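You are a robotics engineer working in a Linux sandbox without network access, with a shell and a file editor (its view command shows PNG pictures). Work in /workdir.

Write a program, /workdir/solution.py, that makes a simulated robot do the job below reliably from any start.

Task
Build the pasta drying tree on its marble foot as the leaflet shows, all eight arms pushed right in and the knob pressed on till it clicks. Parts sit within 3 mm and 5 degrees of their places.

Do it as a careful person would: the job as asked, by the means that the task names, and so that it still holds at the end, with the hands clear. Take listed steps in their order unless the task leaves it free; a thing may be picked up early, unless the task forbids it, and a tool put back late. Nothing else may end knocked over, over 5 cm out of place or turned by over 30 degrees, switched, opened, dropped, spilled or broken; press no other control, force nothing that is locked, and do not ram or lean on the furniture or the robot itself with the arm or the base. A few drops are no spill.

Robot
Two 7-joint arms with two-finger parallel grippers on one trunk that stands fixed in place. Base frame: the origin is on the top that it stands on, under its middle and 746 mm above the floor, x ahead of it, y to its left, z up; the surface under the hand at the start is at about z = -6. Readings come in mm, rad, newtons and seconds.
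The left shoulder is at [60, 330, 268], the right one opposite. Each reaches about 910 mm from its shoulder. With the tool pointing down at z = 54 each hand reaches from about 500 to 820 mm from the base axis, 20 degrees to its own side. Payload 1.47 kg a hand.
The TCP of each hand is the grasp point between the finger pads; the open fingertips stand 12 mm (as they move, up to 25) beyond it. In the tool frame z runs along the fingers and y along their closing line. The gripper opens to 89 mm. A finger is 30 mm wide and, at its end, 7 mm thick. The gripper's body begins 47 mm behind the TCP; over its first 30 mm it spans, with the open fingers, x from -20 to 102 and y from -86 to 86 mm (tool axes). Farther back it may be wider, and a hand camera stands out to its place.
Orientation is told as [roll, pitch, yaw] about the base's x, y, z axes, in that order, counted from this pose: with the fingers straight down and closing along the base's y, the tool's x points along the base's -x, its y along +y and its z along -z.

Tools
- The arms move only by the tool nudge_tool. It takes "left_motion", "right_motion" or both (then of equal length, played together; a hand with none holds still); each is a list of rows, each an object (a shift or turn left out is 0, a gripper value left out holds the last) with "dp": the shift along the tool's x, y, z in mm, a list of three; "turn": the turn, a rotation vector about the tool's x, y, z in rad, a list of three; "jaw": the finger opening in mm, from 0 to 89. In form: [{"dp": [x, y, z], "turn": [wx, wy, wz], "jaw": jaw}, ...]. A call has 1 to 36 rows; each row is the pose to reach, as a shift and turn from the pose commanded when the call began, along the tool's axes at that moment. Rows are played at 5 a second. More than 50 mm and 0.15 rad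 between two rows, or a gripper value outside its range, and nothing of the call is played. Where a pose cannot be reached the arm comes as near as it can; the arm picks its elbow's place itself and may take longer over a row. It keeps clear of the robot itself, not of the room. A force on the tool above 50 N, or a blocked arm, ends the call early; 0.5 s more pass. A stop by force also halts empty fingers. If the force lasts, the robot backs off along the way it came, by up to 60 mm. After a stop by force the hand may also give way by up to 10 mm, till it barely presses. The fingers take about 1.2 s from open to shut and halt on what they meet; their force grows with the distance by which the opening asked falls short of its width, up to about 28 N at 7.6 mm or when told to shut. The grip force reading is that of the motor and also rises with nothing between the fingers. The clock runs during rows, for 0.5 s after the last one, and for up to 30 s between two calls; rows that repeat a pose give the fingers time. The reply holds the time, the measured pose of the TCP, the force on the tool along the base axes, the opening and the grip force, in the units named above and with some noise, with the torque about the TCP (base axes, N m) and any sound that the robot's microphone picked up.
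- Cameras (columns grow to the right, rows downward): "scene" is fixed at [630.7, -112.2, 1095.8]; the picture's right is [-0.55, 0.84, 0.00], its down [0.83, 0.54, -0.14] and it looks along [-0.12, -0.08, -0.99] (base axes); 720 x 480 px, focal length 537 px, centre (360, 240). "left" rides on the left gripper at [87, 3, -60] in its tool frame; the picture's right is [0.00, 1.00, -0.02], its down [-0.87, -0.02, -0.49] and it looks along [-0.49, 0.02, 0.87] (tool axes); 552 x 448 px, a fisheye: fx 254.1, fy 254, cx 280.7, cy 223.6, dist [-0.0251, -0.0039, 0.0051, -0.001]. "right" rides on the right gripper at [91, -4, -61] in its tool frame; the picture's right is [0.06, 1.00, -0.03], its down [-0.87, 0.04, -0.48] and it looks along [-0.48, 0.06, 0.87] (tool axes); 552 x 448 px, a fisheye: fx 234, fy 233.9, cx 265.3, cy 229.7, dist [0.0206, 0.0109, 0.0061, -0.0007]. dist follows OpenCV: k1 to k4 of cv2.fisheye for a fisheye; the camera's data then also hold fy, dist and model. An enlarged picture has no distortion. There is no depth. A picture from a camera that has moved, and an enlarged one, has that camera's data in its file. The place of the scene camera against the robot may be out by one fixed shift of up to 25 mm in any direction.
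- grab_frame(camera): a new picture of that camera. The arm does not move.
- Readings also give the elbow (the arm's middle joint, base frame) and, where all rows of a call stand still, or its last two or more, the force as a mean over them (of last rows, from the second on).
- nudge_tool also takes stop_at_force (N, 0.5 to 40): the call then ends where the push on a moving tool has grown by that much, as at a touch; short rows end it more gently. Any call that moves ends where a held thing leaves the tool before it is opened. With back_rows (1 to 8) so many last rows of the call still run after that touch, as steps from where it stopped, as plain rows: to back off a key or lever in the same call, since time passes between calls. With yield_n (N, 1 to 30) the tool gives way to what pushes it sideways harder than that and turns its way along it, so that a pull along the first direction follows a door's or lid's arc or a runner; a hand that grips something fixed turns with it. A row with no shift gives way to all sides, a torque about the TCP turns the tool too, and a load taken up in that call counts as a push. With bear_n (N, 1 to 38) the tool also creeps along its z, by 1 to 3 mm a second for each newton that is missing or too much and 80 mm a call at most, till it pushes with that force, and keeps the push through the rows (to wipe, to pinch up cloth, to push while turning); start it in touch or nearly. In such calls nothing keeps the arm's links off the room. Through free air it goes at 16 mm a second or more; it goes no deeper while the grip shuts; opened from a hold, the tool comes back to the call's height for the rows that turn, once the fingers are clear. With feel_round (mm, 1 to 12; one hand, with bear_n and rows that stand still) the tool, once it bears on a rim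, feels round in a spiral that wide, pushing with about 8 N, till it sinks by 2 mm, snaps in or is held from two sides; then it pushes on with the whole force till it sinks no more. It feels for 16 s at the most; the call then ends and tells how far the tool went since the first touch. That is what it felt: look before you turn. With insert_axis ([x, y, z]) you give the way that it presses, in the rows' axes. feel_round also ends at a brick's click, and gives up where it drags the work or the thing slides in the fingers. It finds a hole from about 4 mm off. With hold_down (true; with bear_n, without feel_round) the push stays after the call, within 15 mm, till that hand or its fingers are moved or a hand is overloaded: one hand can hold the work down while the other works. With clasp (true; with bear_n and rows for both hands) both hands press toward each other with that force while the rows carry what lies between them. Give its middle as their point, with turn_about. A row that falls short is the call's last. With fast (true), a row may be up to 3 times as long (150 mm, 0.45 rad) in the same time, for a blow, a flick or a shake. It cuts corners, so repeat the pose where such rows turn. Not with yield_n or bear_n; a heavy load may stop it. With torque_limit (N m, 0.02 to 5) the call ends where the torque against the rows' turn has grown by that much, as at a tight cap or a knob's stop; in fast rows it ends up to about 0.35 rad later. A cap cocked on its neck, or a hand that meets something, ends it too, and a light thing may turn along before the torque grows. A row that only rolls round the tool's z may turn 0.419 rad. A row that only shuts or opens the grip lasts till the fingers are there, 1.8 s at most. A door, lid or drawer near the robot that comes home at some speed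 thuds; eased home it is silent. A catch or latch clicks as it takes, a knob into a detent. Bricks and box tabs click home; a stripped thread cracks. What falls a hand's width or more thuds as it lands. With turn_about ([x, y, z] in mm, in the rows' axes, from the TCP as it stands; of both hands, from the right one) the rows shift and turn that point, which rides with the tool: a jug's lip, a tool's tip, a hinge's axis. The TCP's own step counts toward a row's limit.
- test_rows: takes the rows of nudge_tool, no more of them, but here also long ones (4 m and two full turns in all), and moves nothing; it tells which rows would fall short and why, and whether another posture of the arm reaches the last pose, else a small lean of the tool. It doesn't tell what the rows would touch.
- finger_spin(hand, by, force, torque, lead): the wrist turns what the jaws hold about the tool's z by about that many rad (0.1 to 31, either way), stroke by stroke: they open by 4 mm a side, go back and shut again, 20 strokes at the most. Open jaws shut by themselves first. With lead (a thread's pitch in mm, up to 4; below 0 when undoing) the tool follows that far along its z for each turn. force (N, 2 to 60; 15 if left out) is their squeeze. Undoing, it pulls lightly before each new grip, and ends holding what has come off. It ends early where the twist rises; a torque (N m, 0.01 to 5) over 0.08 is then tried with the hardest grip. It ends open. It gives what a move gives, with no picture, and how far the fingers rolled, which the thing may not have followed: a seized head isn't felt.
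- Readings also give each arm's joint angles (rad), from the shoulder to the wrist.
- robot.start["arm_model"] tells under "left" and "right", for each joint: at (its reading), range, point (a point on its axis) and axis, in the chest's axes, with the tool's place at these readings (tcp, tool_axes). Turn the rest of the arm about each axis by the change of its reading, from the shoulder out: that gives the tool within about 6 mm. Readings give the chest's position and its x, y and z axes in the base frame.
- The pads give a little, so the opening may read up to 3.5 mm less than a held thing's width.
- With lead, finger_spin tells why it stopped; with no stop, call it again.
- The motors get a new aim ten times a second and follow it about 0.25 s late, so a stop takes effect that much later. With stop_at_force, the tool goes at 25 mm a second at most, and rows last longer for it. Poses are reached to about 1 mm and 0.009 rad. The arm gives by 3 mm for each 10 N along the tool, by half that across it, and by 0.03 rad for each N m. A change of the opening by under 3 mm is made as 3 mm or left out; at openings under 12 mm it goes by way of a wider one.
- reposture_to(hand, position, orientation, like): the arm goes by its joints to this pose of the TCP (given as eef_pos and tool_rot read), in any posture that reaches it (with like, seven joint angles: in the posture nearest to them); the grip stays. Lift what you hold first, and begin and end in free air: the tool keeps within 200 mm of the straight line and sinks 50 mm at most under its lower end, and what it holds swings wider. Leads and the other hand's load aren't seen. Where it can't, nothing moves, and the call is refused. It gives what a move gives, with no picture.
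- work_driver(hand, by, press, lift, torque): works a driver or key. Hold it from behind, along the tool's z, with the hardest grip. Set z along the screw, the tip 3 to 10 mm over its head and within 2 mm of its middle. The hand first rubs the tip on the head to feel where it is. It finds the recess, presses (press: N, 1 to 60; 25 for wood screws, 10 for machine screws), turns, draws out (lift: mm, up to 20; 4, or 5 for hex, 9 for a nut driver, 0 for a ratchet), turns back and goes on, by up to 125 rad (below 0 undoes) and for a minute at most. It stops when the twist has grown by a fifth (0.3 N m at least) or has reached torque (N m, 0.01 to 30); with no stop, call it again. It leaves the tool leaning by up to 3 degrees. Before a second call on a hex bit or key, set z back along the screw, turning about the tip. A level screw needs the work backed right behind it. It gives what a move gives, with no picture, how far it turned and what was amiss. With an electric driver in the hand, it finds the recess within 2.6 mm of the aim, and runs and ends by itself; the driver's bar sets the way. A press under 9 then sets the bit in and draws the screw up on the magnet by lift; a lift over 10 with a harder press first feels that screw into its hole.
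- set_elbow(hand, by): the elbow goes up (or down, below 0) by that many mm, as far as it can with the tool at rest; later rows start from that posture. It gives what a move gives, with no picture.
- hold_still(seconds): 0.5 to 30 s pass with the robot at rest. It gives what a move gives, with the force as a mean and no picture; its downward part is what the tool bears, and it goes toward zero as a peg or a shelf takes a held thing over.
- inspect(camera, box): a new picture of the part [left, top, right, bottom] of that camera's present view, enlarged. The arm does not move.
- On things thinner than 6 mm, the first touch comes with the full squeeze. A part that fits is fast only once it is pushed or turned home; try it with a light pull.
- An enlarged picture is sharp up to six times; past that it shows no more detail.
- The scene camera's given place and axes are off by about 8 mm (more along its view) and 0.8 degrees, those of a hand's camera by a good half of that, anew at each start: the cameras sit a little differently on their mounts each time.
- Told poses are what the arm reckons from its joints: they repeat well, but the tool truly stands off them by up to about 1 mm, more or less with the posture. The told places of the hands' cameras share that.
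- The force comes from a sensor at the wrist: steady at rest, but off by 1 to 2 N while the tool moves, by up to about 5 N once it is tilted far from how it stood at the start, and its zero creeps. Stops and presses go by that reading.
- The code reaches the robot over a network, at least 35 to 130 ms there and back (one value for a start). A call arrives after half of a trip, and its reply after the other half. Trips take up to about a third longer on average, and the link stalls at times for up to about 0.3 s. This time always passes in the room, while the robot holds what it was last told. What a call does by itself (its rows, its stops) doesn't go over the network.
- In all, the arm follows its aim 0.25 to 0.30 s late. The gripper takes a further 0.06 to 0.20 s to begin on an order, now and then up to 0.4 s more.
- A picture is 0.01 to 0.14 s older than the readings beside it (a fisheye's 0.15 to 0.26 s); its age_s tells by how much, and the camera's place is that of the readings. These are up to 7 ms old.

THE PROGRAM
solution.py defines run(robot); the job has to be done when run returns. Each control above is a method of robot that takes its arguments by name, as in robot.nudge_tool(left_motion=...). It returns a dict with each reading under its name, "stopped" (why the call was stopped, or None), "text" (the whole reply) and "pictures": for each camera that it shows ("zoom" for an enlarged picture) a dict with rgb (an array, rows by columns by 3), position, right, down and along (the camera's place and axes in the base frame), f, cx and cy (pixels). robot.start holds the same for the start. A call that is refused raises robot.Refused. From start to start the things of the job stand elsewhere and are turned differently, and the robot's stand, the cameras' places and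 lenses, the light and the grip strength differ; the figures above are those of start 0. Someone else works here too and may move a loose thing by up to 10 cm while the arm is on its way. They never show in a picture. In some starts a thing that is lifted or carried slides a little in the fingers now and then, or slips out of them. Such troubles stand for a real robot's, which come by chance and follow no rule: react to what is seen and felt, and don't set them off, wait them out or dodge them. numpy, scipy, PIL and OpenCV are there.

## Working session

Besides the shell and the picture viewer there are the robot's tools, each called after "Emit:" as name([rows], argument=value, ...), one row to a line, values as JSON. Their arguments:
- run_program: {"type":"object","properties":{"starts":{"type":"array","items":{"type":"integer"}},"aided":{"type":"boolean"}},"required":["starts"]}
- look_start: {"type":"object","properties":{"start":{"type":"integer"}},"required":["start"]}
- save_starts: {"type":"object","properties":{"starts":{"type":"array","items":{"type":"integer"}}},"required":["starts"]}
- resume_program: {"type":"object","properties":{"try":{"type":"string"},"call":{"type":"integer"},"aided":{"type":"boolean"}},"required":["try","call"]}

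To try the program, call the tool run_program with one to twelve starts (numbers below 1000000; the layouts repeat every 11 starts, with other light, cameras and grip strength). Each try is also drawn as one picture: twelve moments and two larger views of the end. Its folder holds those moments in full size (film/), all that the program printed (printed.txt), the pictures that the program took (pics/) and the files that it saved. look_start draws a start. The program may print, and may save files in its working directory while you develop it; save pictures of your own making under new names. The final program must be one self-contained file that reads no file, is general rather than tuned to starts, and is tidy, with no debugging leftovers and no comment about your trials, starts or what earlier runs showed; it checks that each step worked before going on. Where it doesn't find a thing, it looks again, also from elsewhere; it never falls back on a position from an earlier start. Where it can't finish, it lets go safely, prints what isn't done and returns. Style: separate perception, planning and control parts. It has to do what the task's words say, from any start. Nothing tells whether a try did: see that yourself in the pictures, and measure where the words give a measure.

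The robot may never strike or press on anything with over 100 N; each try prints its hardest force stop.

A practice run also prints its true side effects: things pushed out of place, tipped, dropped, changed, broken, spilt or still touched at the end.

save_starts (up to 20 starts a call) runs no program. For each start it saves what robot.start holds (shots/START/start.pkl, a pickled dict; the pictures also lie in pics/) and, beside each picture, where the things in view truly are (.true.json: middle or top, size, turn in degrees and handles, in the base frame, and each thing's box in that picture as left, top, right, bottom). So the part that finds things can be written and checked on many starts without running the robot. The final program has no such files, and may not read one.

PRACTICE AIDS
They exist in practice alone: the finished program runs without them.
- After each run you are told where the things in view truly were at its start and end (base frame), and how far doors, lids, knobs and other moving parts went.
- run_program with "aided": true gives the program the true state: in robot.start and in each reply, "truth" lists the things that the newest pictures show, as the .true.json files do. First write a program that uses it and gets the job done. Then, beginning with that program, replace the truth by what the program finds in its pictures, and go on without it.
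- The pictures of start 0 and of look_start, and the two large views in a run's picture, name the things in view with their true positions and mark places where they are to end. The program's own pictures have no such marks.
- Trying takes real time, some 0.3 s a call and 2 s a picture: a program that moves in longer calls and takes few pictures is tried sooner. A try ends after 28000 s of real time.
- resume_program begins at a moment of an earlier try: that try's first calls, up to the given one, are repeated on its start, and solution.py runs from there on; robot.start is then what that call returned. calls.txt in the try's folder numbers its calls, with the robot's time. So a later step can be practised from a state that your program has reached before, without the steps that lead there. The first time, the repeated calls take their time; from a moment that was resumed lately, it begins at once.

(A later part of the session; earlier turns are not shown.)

View /workdir/runs/036_start33/film.png

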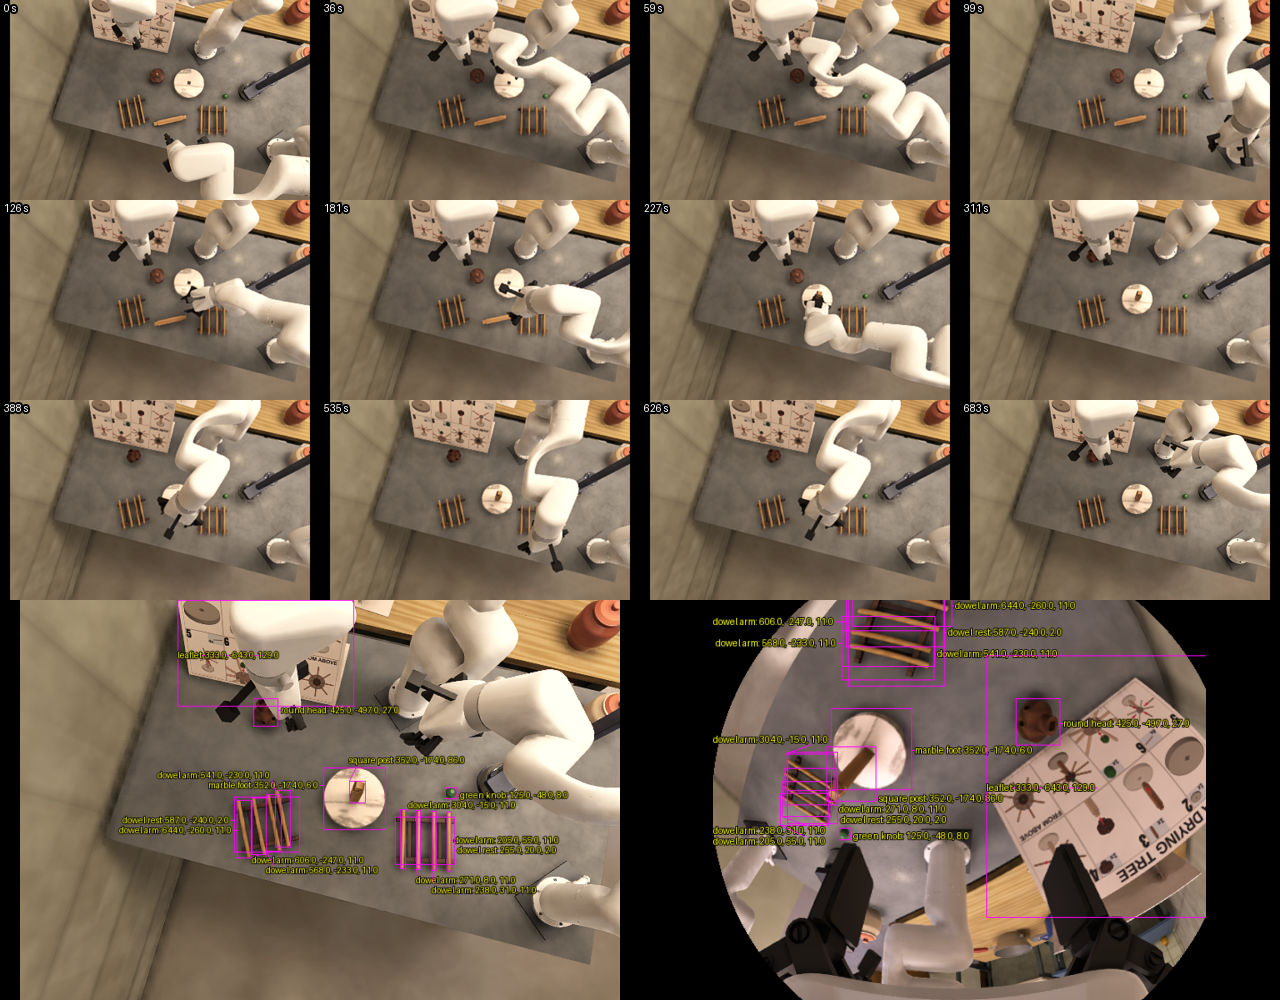

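```bash
cd /workdir && f=runs/036_start33/printed.txt; grep -an "Setback" $f | head -4; a=$(grep -an "## the_post" $f | cut -d: -f1); b=$(grep -an "no head is" $f | head -1 | cut -d: -f1); sed -n "${a},${b}p" $f | grep -av "colour\|park\|fit collect" | cut -c1-210 | head -90
```

```text
119:Setback: the post slipped out of the fingers.
139:Setback: the left hand was held up (stopped in row 5 (left hand): the held thing left the tool; the commanded pose is now the measured one).
188:Setback: the right hand was held up (stopped in row 7 (right hand): the held thing left the tool; the commanded pose is now the measured one).
232:Setback: no head is to be seen.
## the_post call 90 t 112.1 real 159
   . 92 close_in nud l 118.5 [429.9 356.5 369.9] F [-0.  -0.2 -0. ] M [0.05, -0.03, 0.01] o 56.2  
   . 93 close_in rep l 120.8 [571.  140.7 364.8] F [-0.6  0.4  0.6] M [-0.06, -0.06, -0.07] o 56.2 dq 0.02 
   . 94 close_in rep l 123.0 [357.2 -64.4  95.5] F [-2.4 -0.3  0. ] M [0.02, -0.3, 0.14] o 56.2 dq 0.04 
   . 95 close_in nud l 124.3 [358.2 -64.4  96.3] F [-1.9 -0.3  0.3] M [0.07, -0.23, 0.15] o 56.2  
   . 96 locate nud l 125.9 [ 339.  -115.8   96.2] F [-1.9 -0.1  0.2] M [-0.01, -0.24, 0.09] o 56.2  
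   . 98 locate nud l 127.7 [358.2 -64.   95.7] F [-1.9  0.   0.4] M [0.03, -0.2, 0.11] o 56.2  
  fit locate post n [97, 99] mark 0.83 at [445.9 -96.2   5.4] moved [ 1.7 -1.  -0.3] [-0.4  0.1 -0.4] err [-0.1  0.8 -0.6] yaw 0.5 tilt 89.8/90
   . 100 take nud l 130.2 [399.8 -79.8  53.3] F [-1.4 -0.4  0. ] M [0.03, -0.19, 0.11] o 56.2  
   . 101 grasp nud l 133.6 [418.  -86.7  23.4] F [-1.9 -0.2  0.2] M [0.03, -0.22, 0.12] o 56.2  
   . 102 grasp nud l 135.7 [417.9 -86.7  23.5] F [-1.8 -0.3  0.4] M [0.05, -0.18, 0.14] o 25.0  
   . 103 take nud l 137.7 [400.4 -79.5  52. ] F [-1.4 -0.5  0.3] M [0.06, -0.17, 0.13] o 0.0  ['stopped in row 8 (left hand): the held thing left the tool; the commanded pose is now the measured one']
Setback: the post slipped out of the fingers.
   . 104 draw_back nud l 140.1 [376.9 -70.7 102.1] F [-1.8 -0.2  0.3] M [0.0, -0.23, 0.09] o 0.0  
   . 105 survey rep l 143.0 [460.8 -62.8 231.9] F [-1.3  0.2  0.7] M [-0.02, -0.14, 0.0] o 0.0 dq 0.05 
   . 106 survey rep l 145.2 [ 398.2 -100.4  340. ] F [-0.7  0.1 -0.7] M [-0.06, -0.13, 0.02] o 0.0 dq 0.13 
   . 107 survey nud l 147.6 [ 398.5 -100.4  339.6] F [-0.6 -0.3 -0.1] M [0.03, -0.07, 0.04] o 88.9  
   . 110 close_in nud l 150.3 [ 398.5 -100.4  339.6] F [-0.6 -0.3 -0.1] M [0.0, -0.06, 0.03] o 56.2  
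   . 111 close_in rep l 152.5 [446.1 -61.6 226.1] F [-1.4 -0.1  0.8] M [0.01, -0.14, 0.02] o 56.2 dq 0.05 
   . 112 close_in rep l 154.7 [348.2 -61.1  94.8] F [-1.9 -0.5  0.1] M [0.05, -0.25, 0.15] o 56.2 dq 0.13 
   . 113 close_in nud l 156.0 [348.7 -61.2  95. ] F [-1.8 -0.3  0.3] M [0.02, -0.2, 0.1] o 56.2  
   . 114 locate nud l 157.6 [ 330.  -112.4   95.5] F [-1.7 -0.2  0.5] M [-0.01, -0.24, 0.08] o 56.2  
   . 116 locate nud l 159.4 [349.3 -60.7  95.2] F [-1.8  0.1  0.4] M [0.06, -0.23, 0.15] o 56.2  
  fit locate post n [115, 117] mark 0.83 at [435.4 -92.3   6.1] moved [0.1 0.2 1.3] [-0.1 -0.6 -0.5] err [-0.6  0.7  0.1] yaw -2.9 tilt 89.5/90
   . 118 take nud l 161.7 [389.6 -75.4  54.1] F [-1.7 -0.3  0.1] M [0.06, -0.25, 0.16] o 56.2  
   . 119 grasp nud l 165.2 [408.4 -82.3  24.4] F [-2.1  0.   0.2] M [-0.01, -0.26, 0.1] o 56.2  
   . 120 grasp nud l 167.2 [408.3 -82.2  24.4] F [-2.2  0.1  0.4] M [0.0, -0.26, 0.1] o 25.0  
   . 121 take nud l 169.9 [389.5 -75.6  53.7] F [-1.9 -0.3 -0.3] M [0.05, -0.2, 0.13] o 25.0  
   . 122 take nud l 171.2 [355.3 -63.4  89.2] F [-1.5  0.   0.2] M [0.0, -0.19, 0.09] o 0.0  ['stopped in row 5 (left hand): the held thing left the tool; the commanded pose is now the measured one']
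Setback: the left hand was held up (stopped in row 5 (left hand): the held thing left the tool; the commanded pose is now the measured one).
   . 123 draw_back nud l 173.7 [332.5 -54.6 139.1] F [-1.9 -0.   0.2] M [0.02, -0.24, 0.11] o 0.0  
   . 124 survey rep l 176.3 [403.5 -52.8 247.4] F [-1.1  0.1  0.6] M [0.0, -0.13, 0.02] o 0.0 dq 0.01 
   . 125 survey rep l 178.4 [353.5 -85.1 339.4] F [-0.5 -0.2 -0.2] M [0.02, -0.09, 0.04] o 0.0 dq 0.05 
   . 126 survey nud l 180.8 [353.3 -85.1 339.6] F [-0.5 -0.1  0.1] M [0.0, -0.06, 0.02] o 88.5  
   . 129 close_in nud l 184.0 [353.3 -85.1 339.6] F [-0.5 -0.1  0.1] M [0.01, -0.07, 0.03] o 55.8  
   . 130 close_in rep l 186.2 [406.5 -51.1 225.2] F [-1.5  0.3  0.3] M [-0.02, -0.2, -0.01] o 55.8 dq 0.10 
   . 131 close_in rep l 188.4 [319.7 -47.9  93.9] F [-1.8 -0.3  0.6] M [0.05, -0.19, 0.13] o 55.8 dq 0.13 
   . 132 close_in nud l 189.6 [319.8 -48.   94.8] F [-1.9 -0.1  0.4] M [0.03, -0.22, 0.12] o 55.8  
   . 133 locate nud l 191.4 [301.1 -99.8  94.9] F [-1.8 -0.3  0.4] M [0.0, -0.23, 0.1] o 55.8  
   . 135 locate nud l 193.2 [319.8 -47.9  94.9] F [-1.8  0.4 -0. ] M [0.02, -0.25, 0.12] o 55.8  
  fit locate post n [134, 136] mark 0.83 at [406.  -79.9   5.8] moved [0.2 0.1 1.2] [-0.  -0.2 -0.4] err [-0.   0.1 -0.2] yaw 0.6 tilt 89.9/90
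   . 137 take nud l 195.5 [360.4 -62.5  53.5] F [-1.7 -0.   0.1] M [0.01, -0.22, 0.1] o 55.8  
   . 138 grasp nud l 198.9 [379.3 -69.6  23.5] F [-1.9  0.1  0.2] M [0.01, -0.18, 0.09] o 55.8  
   . 139 grasp nud l 201.0 [379.3 -69.5  23.5] F [-1.9  0.1  0.5] M [-0.03, -0.26, 0.09] o 25.0  
   . 140 take nud l 203.7 [360.3 -62.6  53.6] F [-1.9 -0.  -0.4] M [0.02, -0.24, 0.11] o 25.0  
   . 141 take nud l 205.7 [320.3 -48.3  95.9] F [-2.  -0.  -0.6] M [0.04, -0.23, 0.13] o 25.0  
   . 142 bring rep l 207.8 [349.3 -57.6 123.8] F [-0.8  0.5 -0.4] M [-0.06, -0.1, -0.01] o 25.0 dq 0.05 
   . 143 bring rep l 209.8 [ 257.7 -140.7  162. ] F [ 0.6  0.3 -1.4] M [-0.06, 0.12, 0.0] o 25.0 dq 0.02 
   . 144 bring rep l 211.4 [ 263.4 -199.   174.1] F [ 0.6 -0.5 -0.9] M [0.02, 0.08, -0.1] o 25.0 dq 0.04 
   . 145 bring nud l 212.6 [ 263.5 -198.9  175. ] F [ 0.4 -0.2 -1.2] M [-0.03, 0.08, -0.06] o 25.0  
  fit set_post foot n [146] mark 0.96 at [ 251.1 -212.2   18.9] moved [-0.4 -0.4  0. ] [-0.1 -0.   0.4] err [ 0.1 -0.3  0.5] yaw 0.3 tilt 0.1/0
  fit check_hold post n [147] mark 0.60 at [ 248.  -215.9  146.2] moved [-3.7  0.6  3.5] [-0.4 -1.1 -0.2] err [-1.  -1.9  0.2] yaw -0.3 tilt 1.4/2
   . 148 aim_load nud l 215.3 [ 265.6 -194.9  139.2] F [ 0.4 -0.  -1.2] M [-0.05, 0.08, -0.05] o 25.0  
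   . 149 aim_load nud l 216.5 [ 266.5 -195.8  139. ] F [ 0.3 -0.1 -1.2] M [-0.05, 0.04, -0.02] o 25.0  
   . 150 lower nud l 220.5 [ 266.4 -196.2  115.5] F [-1.6  3.9  8.8] M [0.28, 0.37, -0.14] o 25.0  
   . 151 shift_foot nud l 225.8 [ 370.9 -156.6  113.9] F [-4.3 -1.4 -2. ] M [-0.05, 0.34, 0.0] o 25.4  
   . 152 shift_foot nud l 227.2 [ 368.7 -157.3  115.1] F [ 1.1  2.  -1.7] M [0.24, -0.06, -0.08] o 25.4  
   . 153 let_go nud l 229.1 [ 368.1 -158.2  115.3] F [ 0.6  0.3 -0.9] M [-0.08, 0.1, -0.04] o 55.0  
   . 154 let_go nud l 230.7 [ 400.5 -121.9  165.6] F [ 0.3  0.2 -0.7] M [-0.09, 0.12, -0.05] o 55.0  
## the_head call 154 t 230.7 real 328
   . 158 close_in nud r 237.7 [ 429.8 -356.3  369.5] F [ 0.2 -0.4 -0.5] M [0.06, 0.03, -0.01] o 56.2  
   . 159 close_in rep r 239.2 [ 378.  -331.7  169.1] F [ 0.4 -0.4 -0.3] M [0.06, 0.06, 0.0] o 56.2 dq 0.01 
   . 160 close_in nud r 240.5 [ 377.9 -331.7  169.1] F [ 0.3 -0.3 -0.3] M [0.05, 0.06, 0.0] o 56.2  
   . 161 locate nud r 242.2 [ 377.8 -386.2  168.8] F [ 0.1 -0.5 -0.3] M [0.03, 0.02, 0.0] o 56.2  
   . 163 locate nud r 243.9 [ 377.4 -331.8  168.7] F [ 0.2 -0.2 -0.4] M [0.07, 0.03, 0.0] o 56.2  
  fit locate head n [162, 164] mark 0.77 at [ 377.9 -332.7   -5.8] moved [ 0.1 -1.2 -0. ] [-0.1 -0.2 -0. ] err [0.7 0.4 0. ] yaw -0.0 tilt 0.2/0
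   . 165 take nud r 246.5 [ 377.4 -332.9  108.7] F [ 0.5 -0.5 -0.6] M [0.07, 0.03, 0.0] o 49.9  
   . 166 grasp nud r 250.1 [ 377.4 -332.8   70.7] F [ 0.2 -0.4 -0.3] M [0.06, 0.04, 0.0] o 49.9  
   . 167 grasp nud r 252.1 [ 377.6 -332.8   70.8] F [ 0.2 -0.3 -0.2] M [0.01, 0.04, 0.0] o 28.5  
   . 168 take nud r 254.7 [ 378.  -332.6  109.4] F [ 0.1 -0.4 -1.2] M [0.08, 0.01, 0.0] o 28.5  
   . 169 take nud r 256.5 [ 377.9 -332.6  169.1] F [-0.1 -0.4 -0.2] M [0.07, 0.03, 0.0] o 0.0  ['heard: thud', 'stopped in row 7 (right hand): the held thing left the tool; the commanded pose is now the measure
Setback: the right hand was held up (stopped in row 7 (right hand): the held thing left the tool; the commanded pose is now the measured one).
   . 170 draw_back nud r 259.0 [ 377.7 -332.9  229.4] F [ 0.1 -0.5 -0.3] M [0.09, 0.03, -0.01] o 0.0  
   . 171 survey rep r 260.2 [ 458.  -307.   327.2] F [ 0.7 -0.3  0. ] M [0.04, 0.09, 0.02] o 0.0 dq 0.01 
   . 172 survey nud r 262.7 [ 457.7 -307.5  327.2] F [ 0.7 -0.2 -0.1] M [0.02, 0.1, 0.01] o 88.9  
   . 176 survey rep r 265.4 [434.8 -51.1 332.7] F [0.2 0.2 0.2] M [-0.02, 0.04, 0.0] o 88.9 dq 0.02 
   . 177 survey rep r 267.7 [234.7 174.  336.1] F [-1.  -0.2  0.5] M [0.01, -0.13, -0.05] o 88.9 dq 0.06 
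   . 178 survey nud r 269.8 [233.8 174.3 336. ] F [-1.  -0.1  0.6] M [-0.01, -0.12, -0.05] o 88.9  
   . 180 survey rep r 271.6 [ 456.1 -130.2  326.6] F [ 0.2 -0.1 -0.1] M [0.02, 0.02, 0.0] o 88.9 dq 0.00 
   . 181 survey nud r 272.9 [ 456.1 -128.6  327.2] F [ 0.3 -0.   0. ] M [0.02, 0.04, 0.01] o 88.9  
   . 185 survey rep l 278.1 [391.  102.2 353.3] F [-0.4  0.8 -0.3] M [-0.12, -0.07, 0.0] o 55.0 dq 0.01 
   . 186 survey rep l 279.7 [178.2 -81.2 339.6] F [-0.7  0.2 -0.4] M [-0.06, -0.11, 0.04] o 55.0 dq 0.05 
   . 187 survey nud l 282.4 [178.3 -81.1 339.2] F [-0.7  0.3 -0.4] M [-0.06, -0.15, 0.04] o 88.9  
   . 194 survey rep r 290.2 [ 626.2 -140.   326.1] F [0.2 0.  0. ] M [0.0, 0.01, 0.01] o 88.9 dq 0.00 
   . 195 survey nud r 292.2 [ 625.9 -138.5  327.4] F [ 0.2  0.1 -0. ] M [0.01, 0.03, 0.01] o 88.9  
   . 199 survey rep r 294.9 [367.1  87.4 345.3] F [-1.2 -0.1  0.3] M [0.05, -0.18, -0.04] o 88.9 dq 0.02 
   . 200 survey rep r 296.3 [ 72.7 108.6 335.8] F [-1.8 -0.3  0. ] M [0.06, -0.25, -0.14] o 88.9 dq 0.02 
   . 201 survey nud r 297.6 [ 73.4 109.8 336.1] F [-1.7 -0.4  0. ] M [0.07, -0.24, -0.14] o 88.9  
   . 203 survey rep r 299.1 [129.3 174.7 367.1] F [-1.5 -0.3  0.2] M [0.06, -0.23, -0.1] o 88.9 dq 0.05 
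   . 204 survey rep r 300.2 [162.6 206.6 364. ] F [-1.5 -0.2  0.1] M [0.05, -0.23, -0.09] o 88.9 dq 0.08 
```

```bash
cd /workdir && f=runs/036_start40/printed.txt; grep -a -B9 -A3 "Setback" $f | grep -av "colour\|park\|fit collect" | cut -c1-230; python3 - <<'E'
import re,glob,numpy as np
for d in sorted(glob.glob('runs/03[06]_*')+glob.glob('runs/02[0-9]_*')):
    try: t=open(d+'/printed.txt',errors='ignore').read()
    except: continue
    v=[]
    for m in re.finditer(r'fit check_hold (\w+) n \[(\d+)\] mark ([\d.]+) at .*? moved \[(.*?)\]',t):
        x=np.array(m[4].split(),float)
        if float(m[3])>.3: v.append((m[1],m[2],np.linalg.norm(x).round(1)))
    if len(v)>3: print(d[5:],len(v),[f'{a}@{b}:{c}' for a,b,c in v if c>3],t.count('left the tool')//2)
E
```

```text
   . 418 close_in rep r 616.5 [ 682.7 -123.2  110.3] F [0.3 0.  0.2] M [0.0, 0.06, -0.01] o 50.4 dq 0.05 
   . 419 close_in nud r 617.9 [ 682.6 -123.3  109.9] F [ 0.1 -0.2  0.4] M [-0.01, 0.04, 0.0] o 56.4  
   . 420 locate nud r 619.5 [ 725.7 -157.7  110. ] F [ 0.2 -0.1  0.5] M [0.02, 0.03, 0.0] o 56.4  
   . 422 locate nud r 621.1 [ 682.7 -123.5  109.8] F [-0.1 -0.   0.4] M [0.03, 0.01, 0.01] o 56.4  
  fit locate dowel n [421, 423] mark 0.90 at [ 649.  -159.3   12.9] moved [-2.6  2.6  2.4] [-0.6 -0.5  0.7] err [-0.  -1.3 -0.1] yaw -0.3 tilt 89.8/0
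   . 424 take nud r 623.5 [ 676.1 -125.    52.8] F [ 0.2 -0.1  0.2] M [0.04, 0.02, 0.0] o 18.3  
   . 426 grasp nud r 626.0 [ 676.9 -124.6   34. ] F [-0.3  0.   1.2] M [0.03, -0.01, 0.01] o 18.3  ["stopped in row 9 (right hand): the force on the tool changed by as much as was asked; the commanded pose now lies on the row's li
   . 427 grasp nud r 627.6 [ 676.8 -124.5   34.1] F [-0.1  0.2  0.9] M [0.04, 0.04, -0.01] o 16.8  
Setback: the fingers shut to 16.8 mm, which is not the dowel.
   . 428 draw_back nud r 629.0 [ 676.8 -124.5   34.1] F [0.  0.1 0.5] M [0.02, 0.03, 0.0] o 26.0  
   . 429 draw_back nud r 631.4 [ 678.4 -122.4   93.8] F [0.  0.  0.4] M [0.01, 0.01, 0.0] o 26.0  
   . 430 close_in rep r 634.5 [ 640.7 -101.8  106.7] F [ 0.2 -0.3  0.6] M [0.05, 0.02, 0.0] o 26.0 dq 0.00 
--
   . 559 take nud l 833.8 [114.4 156.1  53.5] F [ 0.  -0.4 -0. ] M [0.03, 0.03, -0.01] o 18.3  
   . 561 grasp nud l 836.4 [114.4 155.9  33.3] F [0.2 0.  0.7] M [-0.03, -0.02, 0.01] o 18.3  ["stopped in row 10 (left hand): the force on the tool changed by as much as was asked; the commanded pose now lies on the row's line, a
   . 562 grasp nud l 838.0 [114.4 155.9  33.2] F [0.1 0.1 0.4] M [0.01, 0.01, 0.0] o 10.4  
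   . 563 take nud l 840.1 [114.  156.3  53.8] F [ 0.2  0.2 -0.1] M [0.0, 0.06, 0.02] o 10.4  
  rest True 0.93 0.19
   . 565 take nud l 842.1 [164.5 136.9  92.5] F [-0.   0.1 -0.2] M [-0.01, 0.02, 0.01] o 10.4  
  fit check_hold dowel n [566] mark 0.71 at [155.7 155.7  70.2] moved [ 0.2 -0.1  0. ] [ 0.3 -1.   0.3] err [-0.3 -0.3  0.2] yaw -0.1 tilt 83.7/7
   . 567 fit_arm rep l 845.2 [247.4  86.7 156.2] F [-0.3 -0.5  0. ] M [0.08, -0.03, -0.03] o 10.4 dq 0.00 
   . 568 fit_arm rep l 847.5 [319.9  80.3 213.7] F [ 0.   0.1 -0.4] M [-0.01, 0.0, 0.0] o 0.0 dq 0.37 ['heard: thud', 'stopped (left hand): the held thing left the tool; the commanded pose is now the measured one']
Setback: the left arm was stopped (stopped (left hand): the held thing left the tool; the commanded pose is now the measured one).
   . 569 draw_back nud l 849.9 [318.4  88.4 271.8] F [-0.2  0.1 -0.1] M [0.0, -0.02, 0.0] o 0.0  
   . 571 survey rep r 855.3 [ 452.9 -130.2  356.4] F [0.2 0.2 0.3] M [-0.05, 0.05, 0.01] o 0.0 dq 0.01 
027_start1 7 [] 0
027_start3 4 [] 0
027_start6 4 [] 0
028_start0 13 ['knob@160:4.6'] 0
028_start1 12 ['knob@184:3.4'] 0
028_start10 12 [] 0
028_start2 17 ['dowel@201:3.2'] 0
028_start4 11 [] 0
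028_start7 17 [] 0
028_start8 12 ['head@131:3.3', 'knob@165:3.5'] 0
030_start1 4 [] 0
030_start10 10 [] 0
030_start12 4 [] 0
030_start2 11 ['dowel@276:6.0'] 0
030_start21 7 [] 0
030_start3 11 [] 0
030_start4 12 ['knob@664:3.2'] 0
030_start5 7 [] 0
030_start6 12 [] 0
030_start7 11 [] 0
030_start9 13 ['dowel@459:4.1'] 0
036_start34 22 [] 0
036_start35 20 [] 0
036_start36 20 [] 0
036_start37 21 [] 0
036_start38 19 [] 0
036_start39 23 ['post@100:13.0'] 0
036_start40 21 ['dowel@377:6.3'] 1
036_start41 20 [] 0
036_start42 27 ['dowel@177:3.5', 'dowel@360:4.0', 'dowel@370:3.5', 'dowel@380:3.8', 'dowel@479:4.9', 'dowel@479:7.0'] 0
036_start43 19 [] 0
```

```bash
cd /workdir && cat src/a_geometry.py | sed -n 1,159p
```

```text
"""Builds the pasta drying tree: post, head, four arms along the post's faces, four between, knob.

Lengths are in mm, angles in rad, forces in N. Poses are 4 x 4 matrices in the base frame.
"""
import itertools
from contextlib import contextmanager, suppress
from dataclasses import dataclass, replace
from functools import cached_property, partial

import cv2
import numpy as np
from scipy.ndimage import map_coordinates
from scipy.optimize import least_squares
from scipy.spatial import ConvexHull, KDTree
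from scipy.spatial.transform import Rotation

# ======================================================================================
# The kit, at its nominal size. A part's z runs along its axis.
# ======================================================================================

DEG = np.pi / 180
FOOT_RADIUS, FOOT_HEIGHT, FOOT_HOLE = 84.7, 26.0, 18.4      # origin: middle of the top face
POST_LENGTH, POST_WIDTH = 180.0, 25.8                       # origin: middle
TENON_LENGTH, TENON_WIDTH = 20.0, 17.5
DISC_RADIUS, DISC_TOP = 40.8, 53.0                          # head; origin: middle of its underside
NECK_RADIUS, NECK_TOP = 15.0, 66.2
PEG_RADIUS, PEG_TOP = 4.9, 77.6
HOLE_HEIGHT, HOLE_DEPTH, HOLE_RADIUS, HOLE_RISE = 39.1, 23.3, 5.7, 5 * DEG
DOWEL_LENGTH, DOWEL_RADIUS = 160.0, 5.4                     # origin: middle; z away from the head
DOWEL_ROOT, DOWEL_PLAY = -68.4, 2 * DEG                     # where it pivots in its hole, and how far
KNOB_RADIUS, KNOB_HEIGHT = 13.9, 28.6                       # origin: middle of its underside
REST_HEIGHT, RAIL_SPAN = 17.0, 110.0                        # of a dowel's axis on a rest; between its rails

FINGERTIP = 24.5                                            # beyond the TCP, with the fingers nearly shut

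# ======================================================================================
# Geometry
# ======================================================================================

X, Y, UP = np.eye(3)


def unit(v):
    return v / np.linalg.norm(v, axis=-1, keepdims=True)


def heading(angle):
    return np.array([np.cos(angle), np.sin(angle), 0.0])


def bearing(v):
    return np.arctan2(v[..., 1], v[..., 0])


def wrap(angle, period=2 * np.pi):
    return (angle + period / 2) % period - period / 2


def pose(place=(0, 0, 0), turn=(0, 0, 0)):
    """The pose with this origin, turned by this rotation vector."""
    out = np.eye(4)
    out[:3, :3] = cv2.Rodrigues(np.array(turn, float))[0]
    out[:3, 3] = place
    return out


def pose_along(place, axis):
    """The pose with this origin and z axis, and its y level."""
    return pose(place, UP * bearing(axis)) @ pose(turn=Y * np.arccos(unit(axis)[2]))


def inverse(T):
    return np.linalg.inv(T)


def origin(T):
    return T[..., :3, 3]


def axis(T, k=2):
    return T[..., :3, k]


def turn_of(T):
    return Rotation.from_matrix(T[:3, :3]).as_rotvec()


def apply(T, points):
    return np.asarray(points, float) @ T[:3, :3].T + T[:3, 3]


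def shifted(T, by):
    return pose(by) @ T


def turned(T, about, angle):
    """T, turned round the upright line through a point."""
    return pose(about, UP * angle) @ pose(-about) @ T


def tool_pose(place, azimuth, lean=0.0, roll=0.0):
    """Fingers down, the camera toward azimuth; lean tips the wrist to the camera's side."""
    return (pose(place, UP * azimuth) @ pose(turn=X * (np.pi + roll))
            @ pose(turn=-Y * lean))


def backed(T, distance):
    """A tool pose drawn back along its fingers."""
    return T @ pose([0, 0, -distance])


def same_place(part, other):
    """Whether two sightings of long parts are of one."""
    ends = apply(inverse(other) @ part, [-50 * UP, 50 * UP])
    return np.abs(ends[:, 1]).max() < 10 and np.linalg.norm(ends.mean(0)) < 100


class World:
    """What is known of the table and the parts."""

    def __init__(self):
        self.table = -6.0
        self.scale = 1.0
        self.foot = None
        self.loose = {"post": [], "head": [], "dowel": [], "knob": []}
        self.outline = []           # points of the table on which things have been seen to lie
        self.missed = []            # places where parts have gone missing
        self.seen_dowels = []       # where dowels have lain, and so the rests stand
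        self.stuck = []             # dowels that have lifted their rest
        self.futile = []            # tool poses that have been tried in vain
        self.stand = None           # the pose in which the foot is to carry the tree
        self.post_stands = False
        self.head = None            # once it is on the post; its x lies along a face of the post
        self.filled = set()

    @contextmanager
    def supposing(self, **changes):
        kept = {name: getattr(self, name) for name in changes}
        vars(self).update(changes)
        try:
            yield
        finally:
            vars(self).update(kept)

    def seat(self, hole, head=None):
        """The pose of a dowel that is home in this hole of the head."""
        head = self.head if head is None else head
        mouth = pose(np.array([DISC_RADIUS, 0, HOLE_HEIGHT]) * self.scale, Y * (np.pi / 2 - HOLE_RISE))
        out = (DOWEL_LENGTH / 2 - HOLE_DEPTH) * self.scale
        return head @ pose(turn=UP * hole * np.pi / 4) @ mouth @ pose(UP * out)

    def on_axis(self, part, height):
        """The point on a part's axis at this nominal height."""
        return apply(part, UP * height * self.scale)


class Setback(Exception):
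    """A step did not work; it may be tried again."""
```

```bash
cd /workdir && cat src/b_perception.py
```

```text
# ======================================================================================
# Perception: the parts' known shapes are fitted to the edges in the hand cameras' pictures
# ======================================================================================

SQUARE = np.array([(1, 1), (-1, 1), (-1, -1), (1, -1)], float)
EASED_SQUARE = np.array([(1, .9), (.9, 1), (-.9, 1), (-1, .9), (-1, -.9), (-.9, -1), (.9, -1), (1, -.9)])
# How far a part may be from where it is expected: mm along, and degrees round, the x, y and z axes.
LYING, RESTING, ANYWHERE = (8, 8, 0.8, 0.3, 0.3, 5), (6, 6, 5, 3, 3, 4), (9, 9, 12, 2, 2, 9)
STANDING = (4, 4, 1, 1.5, 1.5, 5)
CHECKED, HELD, SLID = (2, 0.9, 1, 0.25, 0.6, 0.4), (3, 0.8, 3, 1, 3, 1), (8, 1, 8, 2, 12, 2)
MOUNT_ERRORS = np.array([[4.0], [0.4 * DEG], [0.6]])        # usual: a camera's shift and turn, a hand's offset
FAIR = {"foot": 0.45, "post": 0.5, "head": 0.36, "dowel": 0.55, "knob": 0.5}    # share of edges that has to match
HAIR = 0.2                  # by which an outline may seem wider or narrower than it is
LONG = ("post", "dowel")


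class Solid:
    """A convex body: a cross-section (round, unless given) scaled by a profile of radii and heights.
    Besides its outline, the rims with the listed numbers show as edges."""

    def __init__(self, profile, frame=np.eye(4), section=None, rims=()):
        radii, heights = np.array([(0, profile[0][1]), *profile, (0, profile[-1][1])], float).T
        if section is None:
            sides = 4 * int(2.4 * np.sqrt(radii.max()))
            section = [heading(2 * np.pi * k / sides)[:2] * (1 + 3.3 / sides ** 2) for k in range(sides)]
        self.rings = apply(frame, radii[:, None, None] * np.pad(section, [(0, 0), (0, 1)]) + heights[:, None, None] * UP)
        around = np.roll(self.rings, -1, 1) - self.rings
        self.normals = unit(np.cross(around[:-1] + around[1:], np.diff(self.rings, axis=0)))
        self.offsets = (self.normals * self.rings[:-1]).sum(-1)
        self.rims = np.isin(np.arange(len(profile)), rims)[:, None]

    def edges(self, eye):
        """Segments that show as edges from the eye, directed so that the body is on their left."""
        front = self.normals @ eye > self.offsets
        before = np.roll(front, 1, 1)
        level = np.stack([self.rings, np.roll(self.rings, -1, 1)], 2)[1:-1]
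        rising = np.stack([self.rings[:-1], self.rings[1:]], 2)
        return np.vstack([level[front[1:] & (~front[:-1] | self.rims)], level[front[:-1] & ~front[1:], ::-1],
                          rising[before & ~front], rising[front & ~before, ::-1]])

    def hides(self, eye, points):
        normals = self.normals.reshape(-1, 3)
        slope = unit(eye - points) @ normals.T + 1e-12
        crossing = (self.offsets.ravel() - 0.3 - points @ normals.T) / slope
        return np.where(slope < 0, crossing, 0).max(1) < np.where(slope > 0, crossing, np.inf).min(1)


class Shape:
    """A part as convex bodies, the rims of holes in them, and bodies that only screen it."""

    def __init__(self, kind, world):
        size = np.diag([world.scale] * 3 + [1])
        self.kind, self.screens, holes = kind, [], []
        dowel = [(4, -DOWEL_LENGTH / 2), (DOWEL_RADIUS, 2 - DOWEL_LENGTH / 2),
                 (DOWEL_RADIUS, DOWEL_LENGTH / 2 - 2), (4, DOWEL_LENGTH / 2)]
        if kind == "foot":
            self.solids = [Solid([(FOOT_RADIUS, 1.5 - FOOT_HEIGHT), (FOOT_RADIUS, -3), (FOOT_RADIUS - 4, 0)], size)]
            holes = [apply(size, np.pad(SQUARE * FOOT_HOLE / 2, [(0, 0), (0, 1)]))]
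        elif kind == "post":
            end, shoulder, side = POST_LENGTH / 2, POST_LENGTH / 2 - TENON_LENGTH, POST_WIDTH / 2
            self.solids = [Solid([(side - 1, -shoulder), (side, 1 - shoulder), (side, shoulder - 1),
                                  (side - 1, shoulder)], size, EASED_SQUARE),
                           Solid([(TENON_WIDTH / 2, -end), (TENON_WIDTH / 2, end)], size, SQUARE, rims=[0, 1])]
        elif kind == "head":
            self.solids = [Solid([(18.5, 0), (18.5, 24)], size),
                           Solid([(18.5, 20.5), (DISC_RADIUS, 27.4), (DISC_RADIUS, 50.1), (30.6, 52.5)], size, rims=[2]),
                           Solid([(NECK_RADIUS, 50), (NECK_RADIUS, NECK_TOP)], size, rims=[1]),
                           Solid([(PEG_RADIUS, 60), (PEG_RADIUS, PEG_TOP - 1.4), (3.7, PEG_TOP)], size, rims=[2])]
            across, up = HOLE_RADIUS * np.array([heading(k * np.pi / 10)[:2] for k in range(20)]).T
            rim = np.column_stack([np.sqrt(DISC_RADIUS ** 2 - across ** 2), across, HOLE_HEIGHT + up])
            holes = [apply(pose(turn=UP * hole * np.pi / 4) @ size, rim) for hole in {*range(8)} - world.filled]
            for hole in world.filled:
                seat = world.seat(hole, np.eye(4)) @ size
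                self.solids.append(Solid([(DOWEL_RADIUS, -70), (DOWEL_RADIUS, -35)], seat))
                self.screens.append(Solid(dowel, seat))
        elif kind == "dowel":
            self.solids = [Solid(dowel, size)]
        else:
            self.solids = [Solid([(11.2, 0), (KNOB_RADIUS, 3.5), (KNOB_RADIUS, 18.6), (12.8, 21.1), (6.1, KNOB_HEIGHT)],
                                 size, rims=[1])]
        self.holes = [np.stack([rim, np.roll(rim, 1, 0)], 1) for rim in holes]

    def strokes(self, part, view, count):
        """Short pieces, in the part's frame, of the edges that it would show in this pose."""
        eye = apply(inverse(part), origin(view.camera))
        segments = np.vstack([solid.edges(eye) for solid in self.solids] + self.holes)
        lengths = np.linalg.norm(np.diff(unit(segments - eye), axis=1)[:, 0], axis=1) + 0.5 / np.linalg.norm(eye)
        places = np.interp((np.arange(1500) + 0.5) / 1500 * lengths.sum(), np.r_[0, np.cumsum(lengths)],
                           np.arange(len(segments) + 1))
        starts, ends = segments[places.astype(int)].transpose(1, 0, 2)
        points = starts + (places % 1)[:, None] * (ends - starts)
        strokes = np.stack([points, points + 0.3 * unit(ends - starts)], 1)
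        strokes = strokes[view.shows(apply(part, points))]
        strokes = strokes[::max(1, len(strokes) // (2 * count))]
        for solid in self.solids + self.screens:
            strokes = strokes[~solid.hides(eye, strokes[:, 0])]
        return strokes[np.linspace(0, len(strokes) - 1, min(count, len(strokes))).astype(int)]


def may_be(kind, rgb):
    """Whether colours could be those of a part, in light or shade."""
    red, green, blue = np.log(rgb + 6.0).T
    fits = {"foot": np.abs(red - blue) < 0.6, "knob": green - red > -0.2, "head": red - blue > -0.3}
    return (rgb.max(1) < 28) | fits.get(kind, red - blue > 0.2)


def sample(image, pixels):
    """An image's values at pixels given as (column, row)."""
    planes = [map_coordinates(plane, np.moveaxis(pixels, -1, 0)[::-1], order=1, mode="nearest")
              for plane in np.moveaxis(np.atleast_3d(image), 2, 0)]
    return np.stack(planes, -1) if image.ndim == 3 else planes[0]


class Edges:
    """The sharp edges in a picture, each with a direction across it and the colour behind it."""

    def __init__(self, rgb):
        image = cv2.GaussianBlur(rgb.astype(np.float32), (0, 0), 1.0)
        light = image.mean(2)
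        vivid = 2.5 * image - 1.5 * light[..., None]
        slope = cv2.Sobel(vivid, -1, 1, 0) + 1j * cv2.Sobel(vivid, -1, 0, 1)
        slope = np.sqrt((slope ** 2).mean(2)) / 8
        strength = np.abs(slope)
        contrast = strength / np.sqrt(light + 10)
        faintness = max(0.05, 2.5 * np.median(contrast)) / (contrast + 1e-6)
        rows, columns = np.nonzero(faintness < 1)
        pixels, peak = np.column_stack([columns, rows]).astype(float), strength[rows, columns]
        across = np.column_stack([slope.real[rows, columns], slope.imag[rows, columns]]) / peak[:, None]
        wide_a, near_a, near_b, wide_b = (sample(strength, pixels + k * across) for k in (-3.5, -1, 1, 3.5))
        crest = (peak > near_a) & (peak >= near_b) & (peak > 0.8 * (wide_a + wide_b))
        shift = (near_a - near_b)[crest] / (near_a + near_b - 2 * peak)[crest] / 2
        self.pixels = np.tile(pixels[crest] + shift[:, None] * across[crest], (2, 1))
        self.across = np.vstack([across[crest], -across[crest]])
        self.doubt = np.tile(0.95 * faintness[rows, columns][crest], 2)
        self.colours = sample(image, self.pixels - 3 * self.across)
        self.trees = {}

    def nearest(self, kind, strokes, slack):
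        """For strokes in the picture: how well an edge of such a part matches each, from 1 down to
        0 at slack pixels or half a radian off, and that edge's pixel."""
        if (kind, slack) not in self.trees:
            keys = np.column_stack([self.pixels / slack, 2 * self.across, self.doubt])
            self.trees[kind, slack] = KDTree(np.vstack([keys[may_be(kind, self.colours)], np.full(5, -1e3)]))
        tree, starts = self.trees[kind, slack], strokes[..., 0, :]
        gaps, found = tree.query(np.concatenate([starts / slack, 2 * outward(strokes), 0 * starts[..., :1]], -1),
                                 distance_upper_bound=1)
        return 1 - np.minimum(gaps, 1) ** 2, tree.data[found % tree.n, :2] * slack


def outward(strokes):
    return unit(strokes[..., 1, :] - strokes[..., 0, :])[..., ::-1] * [-1, 1]


class View:
    """A picture, its lens, the pose of its camera, and the poses and openings of the hands."""

    def __init__(self, picture, camera, hands=()):
        self.picture, self.camera, self.hands = picture, camera, hands
        self.focal = np.array([picture["f"], picture.get("fy", picture["f"])], float)
        self.centre = np.array([picture["cx"], picture["cy"]], float)
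        self.size = np.array(picture["rgb"].shape[1::-1])
        self.screens = []
        for tool, jaw in hands:
            self.screens += [Solid([(1, -60), (1, FINGERTIP + 1 - ((jaw - 15) / 21) ** 2)],
                                   tool @ pose(Y * side * (jaw / 2 + 7)), SQUARE * [16.5, 8]) for side in (-1, 1)]
            self.screens.append(Solid([(1, -140), (1, -45)], tool, SQUARE * [20, 53 + 0.37 * jaw]))

    @cached_property
    def edges(self):
        return Edges(self.picture["rgb"])

    def within(self, frame):
        """The same view, told in another frame."""
        back = inverse(frame)
        return View(self.picture, back @ self.camera, [(back @ tool, jaw) for tool, jaw in self.hands])

    def project(self, points, camera=None):
        seen = apply(inverse(self.camera if camera is None else camera), points)
        if self.picture.get("model") != "fisheye":
            return seen[..., :2] / np.maximum(seen[..., 2:], 1e-3) * self.focal + self.centre
        off = np.linalg.norm(seen[..., :2], axis=-1, keepdims=True) + 1e-9
        angle = np.arctan2(off, seen[..., 2:])
        bent = angle * np.polyval([*self.picture["dist"][::-1], 1], np.minimum(angle, 1.4) ** 2)
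        return seen[..., :2] * bent / off * self.focal + self.centre

    def shows(self, points):
        pixels = self.project(points)
        shown = np.all((pixels > 4) & (pixels < self.size - 5), -1)
        for screen in self.screens:
            shown &= ~screen.hides(origin(self.camera), points)
        return shown

    def pixels_per_mm(self, point):
        steps = self.project(point + self.camera[:3, :2].T) - self.project(point)
        return np.sqrt(abs(np.linalg.det(steps)))


def nudged(part, changes):
    """A pose after changes, each a shift and a turn about its origin."""
    out = np.broadcast_to(part, changes.shape[:-1] + (4, 4)).copy()
    out[..., :3, :3] = Rotation.from_rotvec(changes[..., 3:]).as_matrix() @ part[:3, :3]
    out[..., :3, 3] += changes[..., :3]
    return out


class Fit:
    """The pose, near a guess, in which a shape best matches the edges in some views."""

    def __init__(self, shape, guess, views, spread):
        self.shape, self.guess, self.views = shape, guess, views
        self.spread = np.array(spread) * np.repeat([1, DEG], 3)
        self.zooms = [view.pixels_per_mm(origin(guess)) for view in views]
        part = max((self.polish(start) for start in self.search()), key=self.match)
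        slide = max(self.slides(), key=lambda slide: self.marks((part @ slide)[None], 1.0, 250)[0])
        self.guess = guess @ slide
        self.part = max([self.polish(part @ slide), part], key=self.match)
        self.mark = self.match(self.part)

    def change(self, part):
        return np.r_[origin(part) - origin(self.guess), turn_of(part @ inverse(self.guess))]

    def marks(self, parts, slack, count):
        """How well the shape matches in each of some poses that are much like the first."""
        marks = [np.zeros((len(parts), 1))]
        for view, zoom in zip(self.views, self.zooms):
            strokes = self.shape.strokes(parts[0], view, count)
            placed = strokes.reshape(-1, 3) @ parts[:, :3, :3].transpose(0, 2, 1) + origin(parts)[:, None]
            drawn = view.project(placed).reshape(len(parts), -1, 2, 2)
            marks.append(view.edges.nearest(self.shape.kind, drawn, max(2.0, slack * zoom))[0])
        return np.hstack(marks).mean(1)

    def match(self, part):
        return self.marks(part[None], 0.5, 250)[0]

    def search(self):
        """A few likely poses, from a cloud of them that draws together where the edges match."""
        random = np.random.default_rng(0)
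        changes = np.vstack([np.zeros(6), random.normal(size=(1500, 6)) * self.spread])
        for slack in (5.0, 3.0, 1.8):
            marks = self.marks(nudged(self.guess, changes), slack, 48) - 0.002 * ((changes / self.spread) ** 2).sum(1)
            stride = np.minimum(slack / 2.5 / np.repeat([1, 50], 3), self.spread / 2)
            leaders = []
            for _ in range(12):
                leaders.append(changes[marks.argmax()])
                marks[np.abs((changes - leaders[-1]) / np.repeat([slack, slack / 50], 3)).max(1) < 0.8] = -np.inf
            changes = np.vstack([leaders, np.repeat(leaders, 60, 0) + random.normal(size=(720, 6)) * stride])
        return nudged(self.guess, changes[:3])

    def slides(self):
        """Steps of the motion that changes the outline least."""
        if self.shape.kind in LONG:
            return [pose(UP * shift) for shift in np.arange(-24, 25, 1.5)]
        period = {"foot": np.pi / 2, "head": np.pi / 4, "knob": 0}[self.shape.kind]
        return [pose(turn=UP * angle) for angle in np.unique(np.linspace(-period / 2, period / 2, 25))]

    def polish(self, part):
        """Least squares on the nearest edges. The outline may be a hair wider or narrower than the shape's."""
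        def misses(change, pairs):
            moved = nudged(self.guess, change[:6] * self.spread)
            return np.concatenate([change] + [
                (((view.project(apply(moved, points)) - pixels) * across).sum(1) + HAIR * zoom * change[6]) * weights
                for view, zoom, points, pixels, across, weights in pairs])

        change = np.r_[self.change(part) / self.spread, 0]
        for slack in (1.8, 1.8, 1.0, 1.0, 0.5):
            pairs = []
            for view, zoom in zip(self.views, self.zooms):
                strokes = self.shape.strokes(part, view, 250)
                drawn = view.project(apply(part, strokes))
                marks, pixels = view.edges.nearest(self.shape.kind, drawn, max(2.0, slack * zoom))
                pairs.append((view, zoom, strokes[:, 0], pixels, outward(drawn), marks / np.hypot(0.7, 0.25 * zoom)))
            change = least_squares(misses, change, args=[pairs], method="lm", max_nfev=8).x
            part = nudged(self.guess, change[:6] * self.spread)
        return part


def tint(view, weights):
    return np.log(view.picture["rgb"] + np.float32(10)) @ np.float32(weights)


def ring(radius, count=12):
    return radius * np.array([heading(2 * np.pi * k / count)[:2] for k in range(count)])


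def row(half_length, y):
    return np.linspace([-half_length, y], [half_length, y], 9)


@dataclass
class Look:
    """How a loose part stands out from above."""
    level: float            # height over the table at which it shows
    weights: tuple          # of log red, green and blue
    on: np.ndarray          # points on it
    off: list               # groups of points off it
    least: float            # contrast that is worth a closer look

    def contrast(self, tint_at):
        on = tint_at(self.on)
        return 0.8 * np.min(on, 0) + 0.2 * np.mean(on, 0) - np.max([np.mean(tint_at(off), 0) for off in self.off], 0)


LOOKS = {
    "foot": Look(FOOT_HEIGHT, (0, 0.5, 0.5), np.vstack([ring(25), ring(48), ring(68)]), [ring(2), ring(108)], -0.25),
    "post": Look(18, (1.2, 0, -1), np.vstack([row(66, -6), row(66, 6)]), [row(60, -30), row(60, 30)], 0.25),
    "head": Look(42, (1, -1, 0), np.vstack([ring(16), ring(29)]), [ring(68)[:6], ring(68)[6:]], 0.06),
    "dowel": Look(REST_HEIGHT, (1.4, 0.3, -1), row(70, 0), [row(72, -13), row(72, 13), row(98, 0)[::8]], 0.22),
    "knob": Look(18, (-0.7, 1, -0.3), ring(5), [ring(32)[:6], ring(32)[6:]], 0.2)}


class Sight:
    """Finds parts in the pictures of the hand cameras."""

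    def __init__(self, world, pictures, tools):
        self.world = world
        self.lenses = {hand: pictures[hand] for hand in tools}
        self.mounts = {}
        for hand, tool in tools.items():
            axes = np.column_stack([pictures[hand][key] for key in ("right", "down", "along")])
            self.mounts[hand] = inverse(tool) @ pose(pictures[hand]["position"], Rotation.from_matrix(axes).as_rotvec())

    def view(self, hand, hands, picture):
        return View(picture, hands[hand][0] @ self.mounts[hand], hands.values())

    def box(self, hand, tool, points):
        """The part of a hand camera's picture that shows the points."""
        view = View(self.lenses[hand], tool @ self.mounts[hand])
        pixels = view.project(points)
        low = np.clip(pixels.min(0), 0, view.size - 40)
        return [int(edge) for edge in (*low, *np.clip(pixels.max(0), low + 40, view.size))]

    def bounds(self, kind, part, margin, held=False):
        """Points round a part, or round its leading end if it is held."""
        radius, low, high = {"foot": (FOOT_RADIUS, 0, 0), "socket": (FOOT_HOLE, 0, 0),
                             "post": (POST_WIDTH / 2, -90, -35 if held else 90), "head": (DISC_RADIUS, 35, 55),
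                             "dowel": (DOWEL_RADIUS, -80, -10 if held else 80),
                             "knob": (KNOB_RADIUS, 0, KNOB_HEIGHT)}[kind]
        s, flat = self.world.scale, kind in ("foot", "socket", "head")
        return apply(part, [heading(k * np.pi / 4) * (radius * s + margin) + UP * (z * s + side * margin * (not flat))
                            for k in range(8) for side, z in ((-1, low), (1, high))])

    def spot(self, kind, view, most):
        """Rough poses in which loose parts of a kind may lie, the likeliest first."""
        look, cell, border = LOOKS[kind], 2.5, 46
        grid = np.stack(np.meshgrid(np.arange(-290, 1000, cell), np.arange(-720, 740, cell),
                                    self.world.table + look.level, indexing="ij"), -1)[:, :, 0]
        plan = cv2.remap(tint(view, look.weights), np.float32(view.project(grid)), None, cv2.INTER_LINEAR)
        plan, grid = cv2.GaussianBlur(plan, (0, 0), 0.8), grid[border:-border, border:-border]

        def tint_at(angle, points):
            corners = np.rint(points @ pose(turn=UP * angle)[:2, :2].T / cell).astype(int) + border
            return [plan[i:i + grid.shape[0], j:j + grid.shape[1]] for i, j in corners]

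        angles = np.arange(0, 180 if kind in LONG else 1, 3) * DEG
        marks = np.array([look.contrast(partial(tint_at, angle)) for angle in angles])
        angles, marks, found = angles[marks.argmax(0)], marks.max(0), []
        height = {"foot": FOOT_HEIGHT, "post": POST_WIDTH / 2, "dowel": REST_HEIGHT - 3}.get(kind, 0)
        while len(found) < most and marks.max() > look.least:
            peak = np.unravel_index(marks.argmax(), marks.shape)
            place = grid[peak] + UP * (height * self.world.scale - look.level)
            if view.shows(grid[peak][None])[0]:
                found.append(pose_along(place, heading(angles[peak])) if kind in LONG else pose(place))
            near = np.abs(apply(pose(turn=-UP * angles[peak]), grid - place))[..., :2]
            marks[np.all(near < 2 * np.abs(look.on).max(0) + 13, -1)] = -np.inf
        return found

    def fit(self, kind, guess, views, spread):
        """A part's pose, or None if nothing near the guess looks like it."""
        fit = Fit(Shape(kind, self.world), guess, views, spread)
        return fit.part if fit.mark > FAIR[kind] else None

    def fit_loose(self, kind, guess, views):
        """The same for a part that lies on the table or on a rest."""
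        part = self.fit(kind, guess, views, {"foot": (12, 12, 20, 1, 1, 9), "dowel": RESTING}.get(kind, LYING))
        if part is None:
            return None
        look, view = LOOKS[kind], views[-1]
        plan = pose(origin(part) + UP * look.level * (kind in ("head", "knob")), UP * bearing(axis(part)))
        image = tint(view, look.weights)
        on, *off = (np.median(sample(image, view.project(apply(plan, np.pad(points, [(0, 0), (0, 1)])))))
                    for points in (look.on, *look.off))
        self.debug = on - max(off)
        if on - max(off) < look.least:
            return None
        if kind in LONG:
            lowest = self.world.table + self.world.scale * (DOWEL_RADIUS + 75 * abs(part[2, 2]))
            return pose_along(np.maximum(origin(part), [-np.inf, -np.inf, lowest]), axis(part))
        return pose(origin(part), UP * bearing(axis(part, 0)))

    def hunt_foot(self, view):
        """The foot's pose if it is within a hand's width of where it was."""
        for shift in sorted(itertools.product(range(-110, 111, 22), repeat=2), key=np.linalg.norm)[:89]:
            foot = self.fit("foot", shifted(self.world.foot, [*shift, 0]), [view], LYING)
            if foot is not None:
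                return foot
        return None

    def rest_stayed(self, dowel, before, after):
        """Whether the wood beside a dowel looks the same after the dowel has been lifted."""
        cells = [(x, side * y, 0) for x in range(-80, 81, 2) for y in range(16, 70, 2) for side in (1, -1)]
        points = apply(pose([*origin(dowel)[:2], self.world.table + 12], UP * bearing(axis(dowel))), cells)
        points = points[before.shows(points) & after.shows(points)]
        tints = [sample(cv2.GaussianBlur(tint(view, (1, 0, -1)), (0, 0), 7), view.project(points))
                 for view in (before, after)]
        self.debug = np.corrcoef(tints)[0, 1], np.std(tints[0])
        return np.std(tints[0]) < 0.03 or np.corrcoef(tints)[0, 1] > 0.55

    def calibrate(self, looks):
        """From looks at the foot, each a hand and its view: where the foot is, the kit's size and how the
        cameras sit on the hands. Gives how far each hand stands from where it reads, or None."""
        world, hands = self.world, list(self.mounts)
        fits = [(hand, Fit(Shape("foot", world), world.foot, [view], ANYWHERE)) for hand, view in looks]
        fits = [(hands.index(hand), fit.views[0].camera, fit.part) for hand, fit in fits if fit.mark > FAIR["foot"]]

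        def misses(guess):
            foot, growth = world.foot @ pose(guess[:3], UP * guess[3]), 1 + guess[4]
            errors = guess[5:].reshape(2, 3, 3)
            out = [errors.ravel()]
            for hand, camera, part in fits:
                shift, turn, offset = errors[hand] * MOUNT_ERRORS
                seen = inverse(camera) @ part
                seen[:3, 3] *= growth
                miss = inverse(foot) @ shifted(camera @ pose(shift, turn) @ seen, offset)
                out += [origin(miss) / (0.2 + np.linalg.norm(origin(seen)) / 700),
                        axis(miss)[:2] / (0.4 * DEG), [wrap(bearing(axis(miss, 0)), np.pi / 2) / (0.5 * DEG)]]
            return np.concatenate(out)

        solved = least_squares(misses, np.zeros(23), loss="soft_l1", x_scale="jac")
        self.debug = solved, fits
        agree = [fit[0] for fit, miss in zip(fits, solved.fun[18:].reshape(-1, 6)) if np.abs(miss[:3]).max() < 4]
        if min(agree.count(0), agree.count(1)) < 3:
            return None
        world.foot = world.foot @ pose(solved.x[:3], UP * solved.x[3])
        world.scale *= 1 + solved.x[4]
        world.table = world.on_axis(world.foot, -FOOT_HEIGHT)[2]
        errors = dict(zip(hands, solved.x[5:].reshape(2, 3, 3) * MOUNT_ERRORS))
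        for hand in hands:
            self.mounts[hand] = self.mounts[hand] @ pose(*errors[hand][:2])
        return {hand: errors[hand][2] for hand in hands}
```

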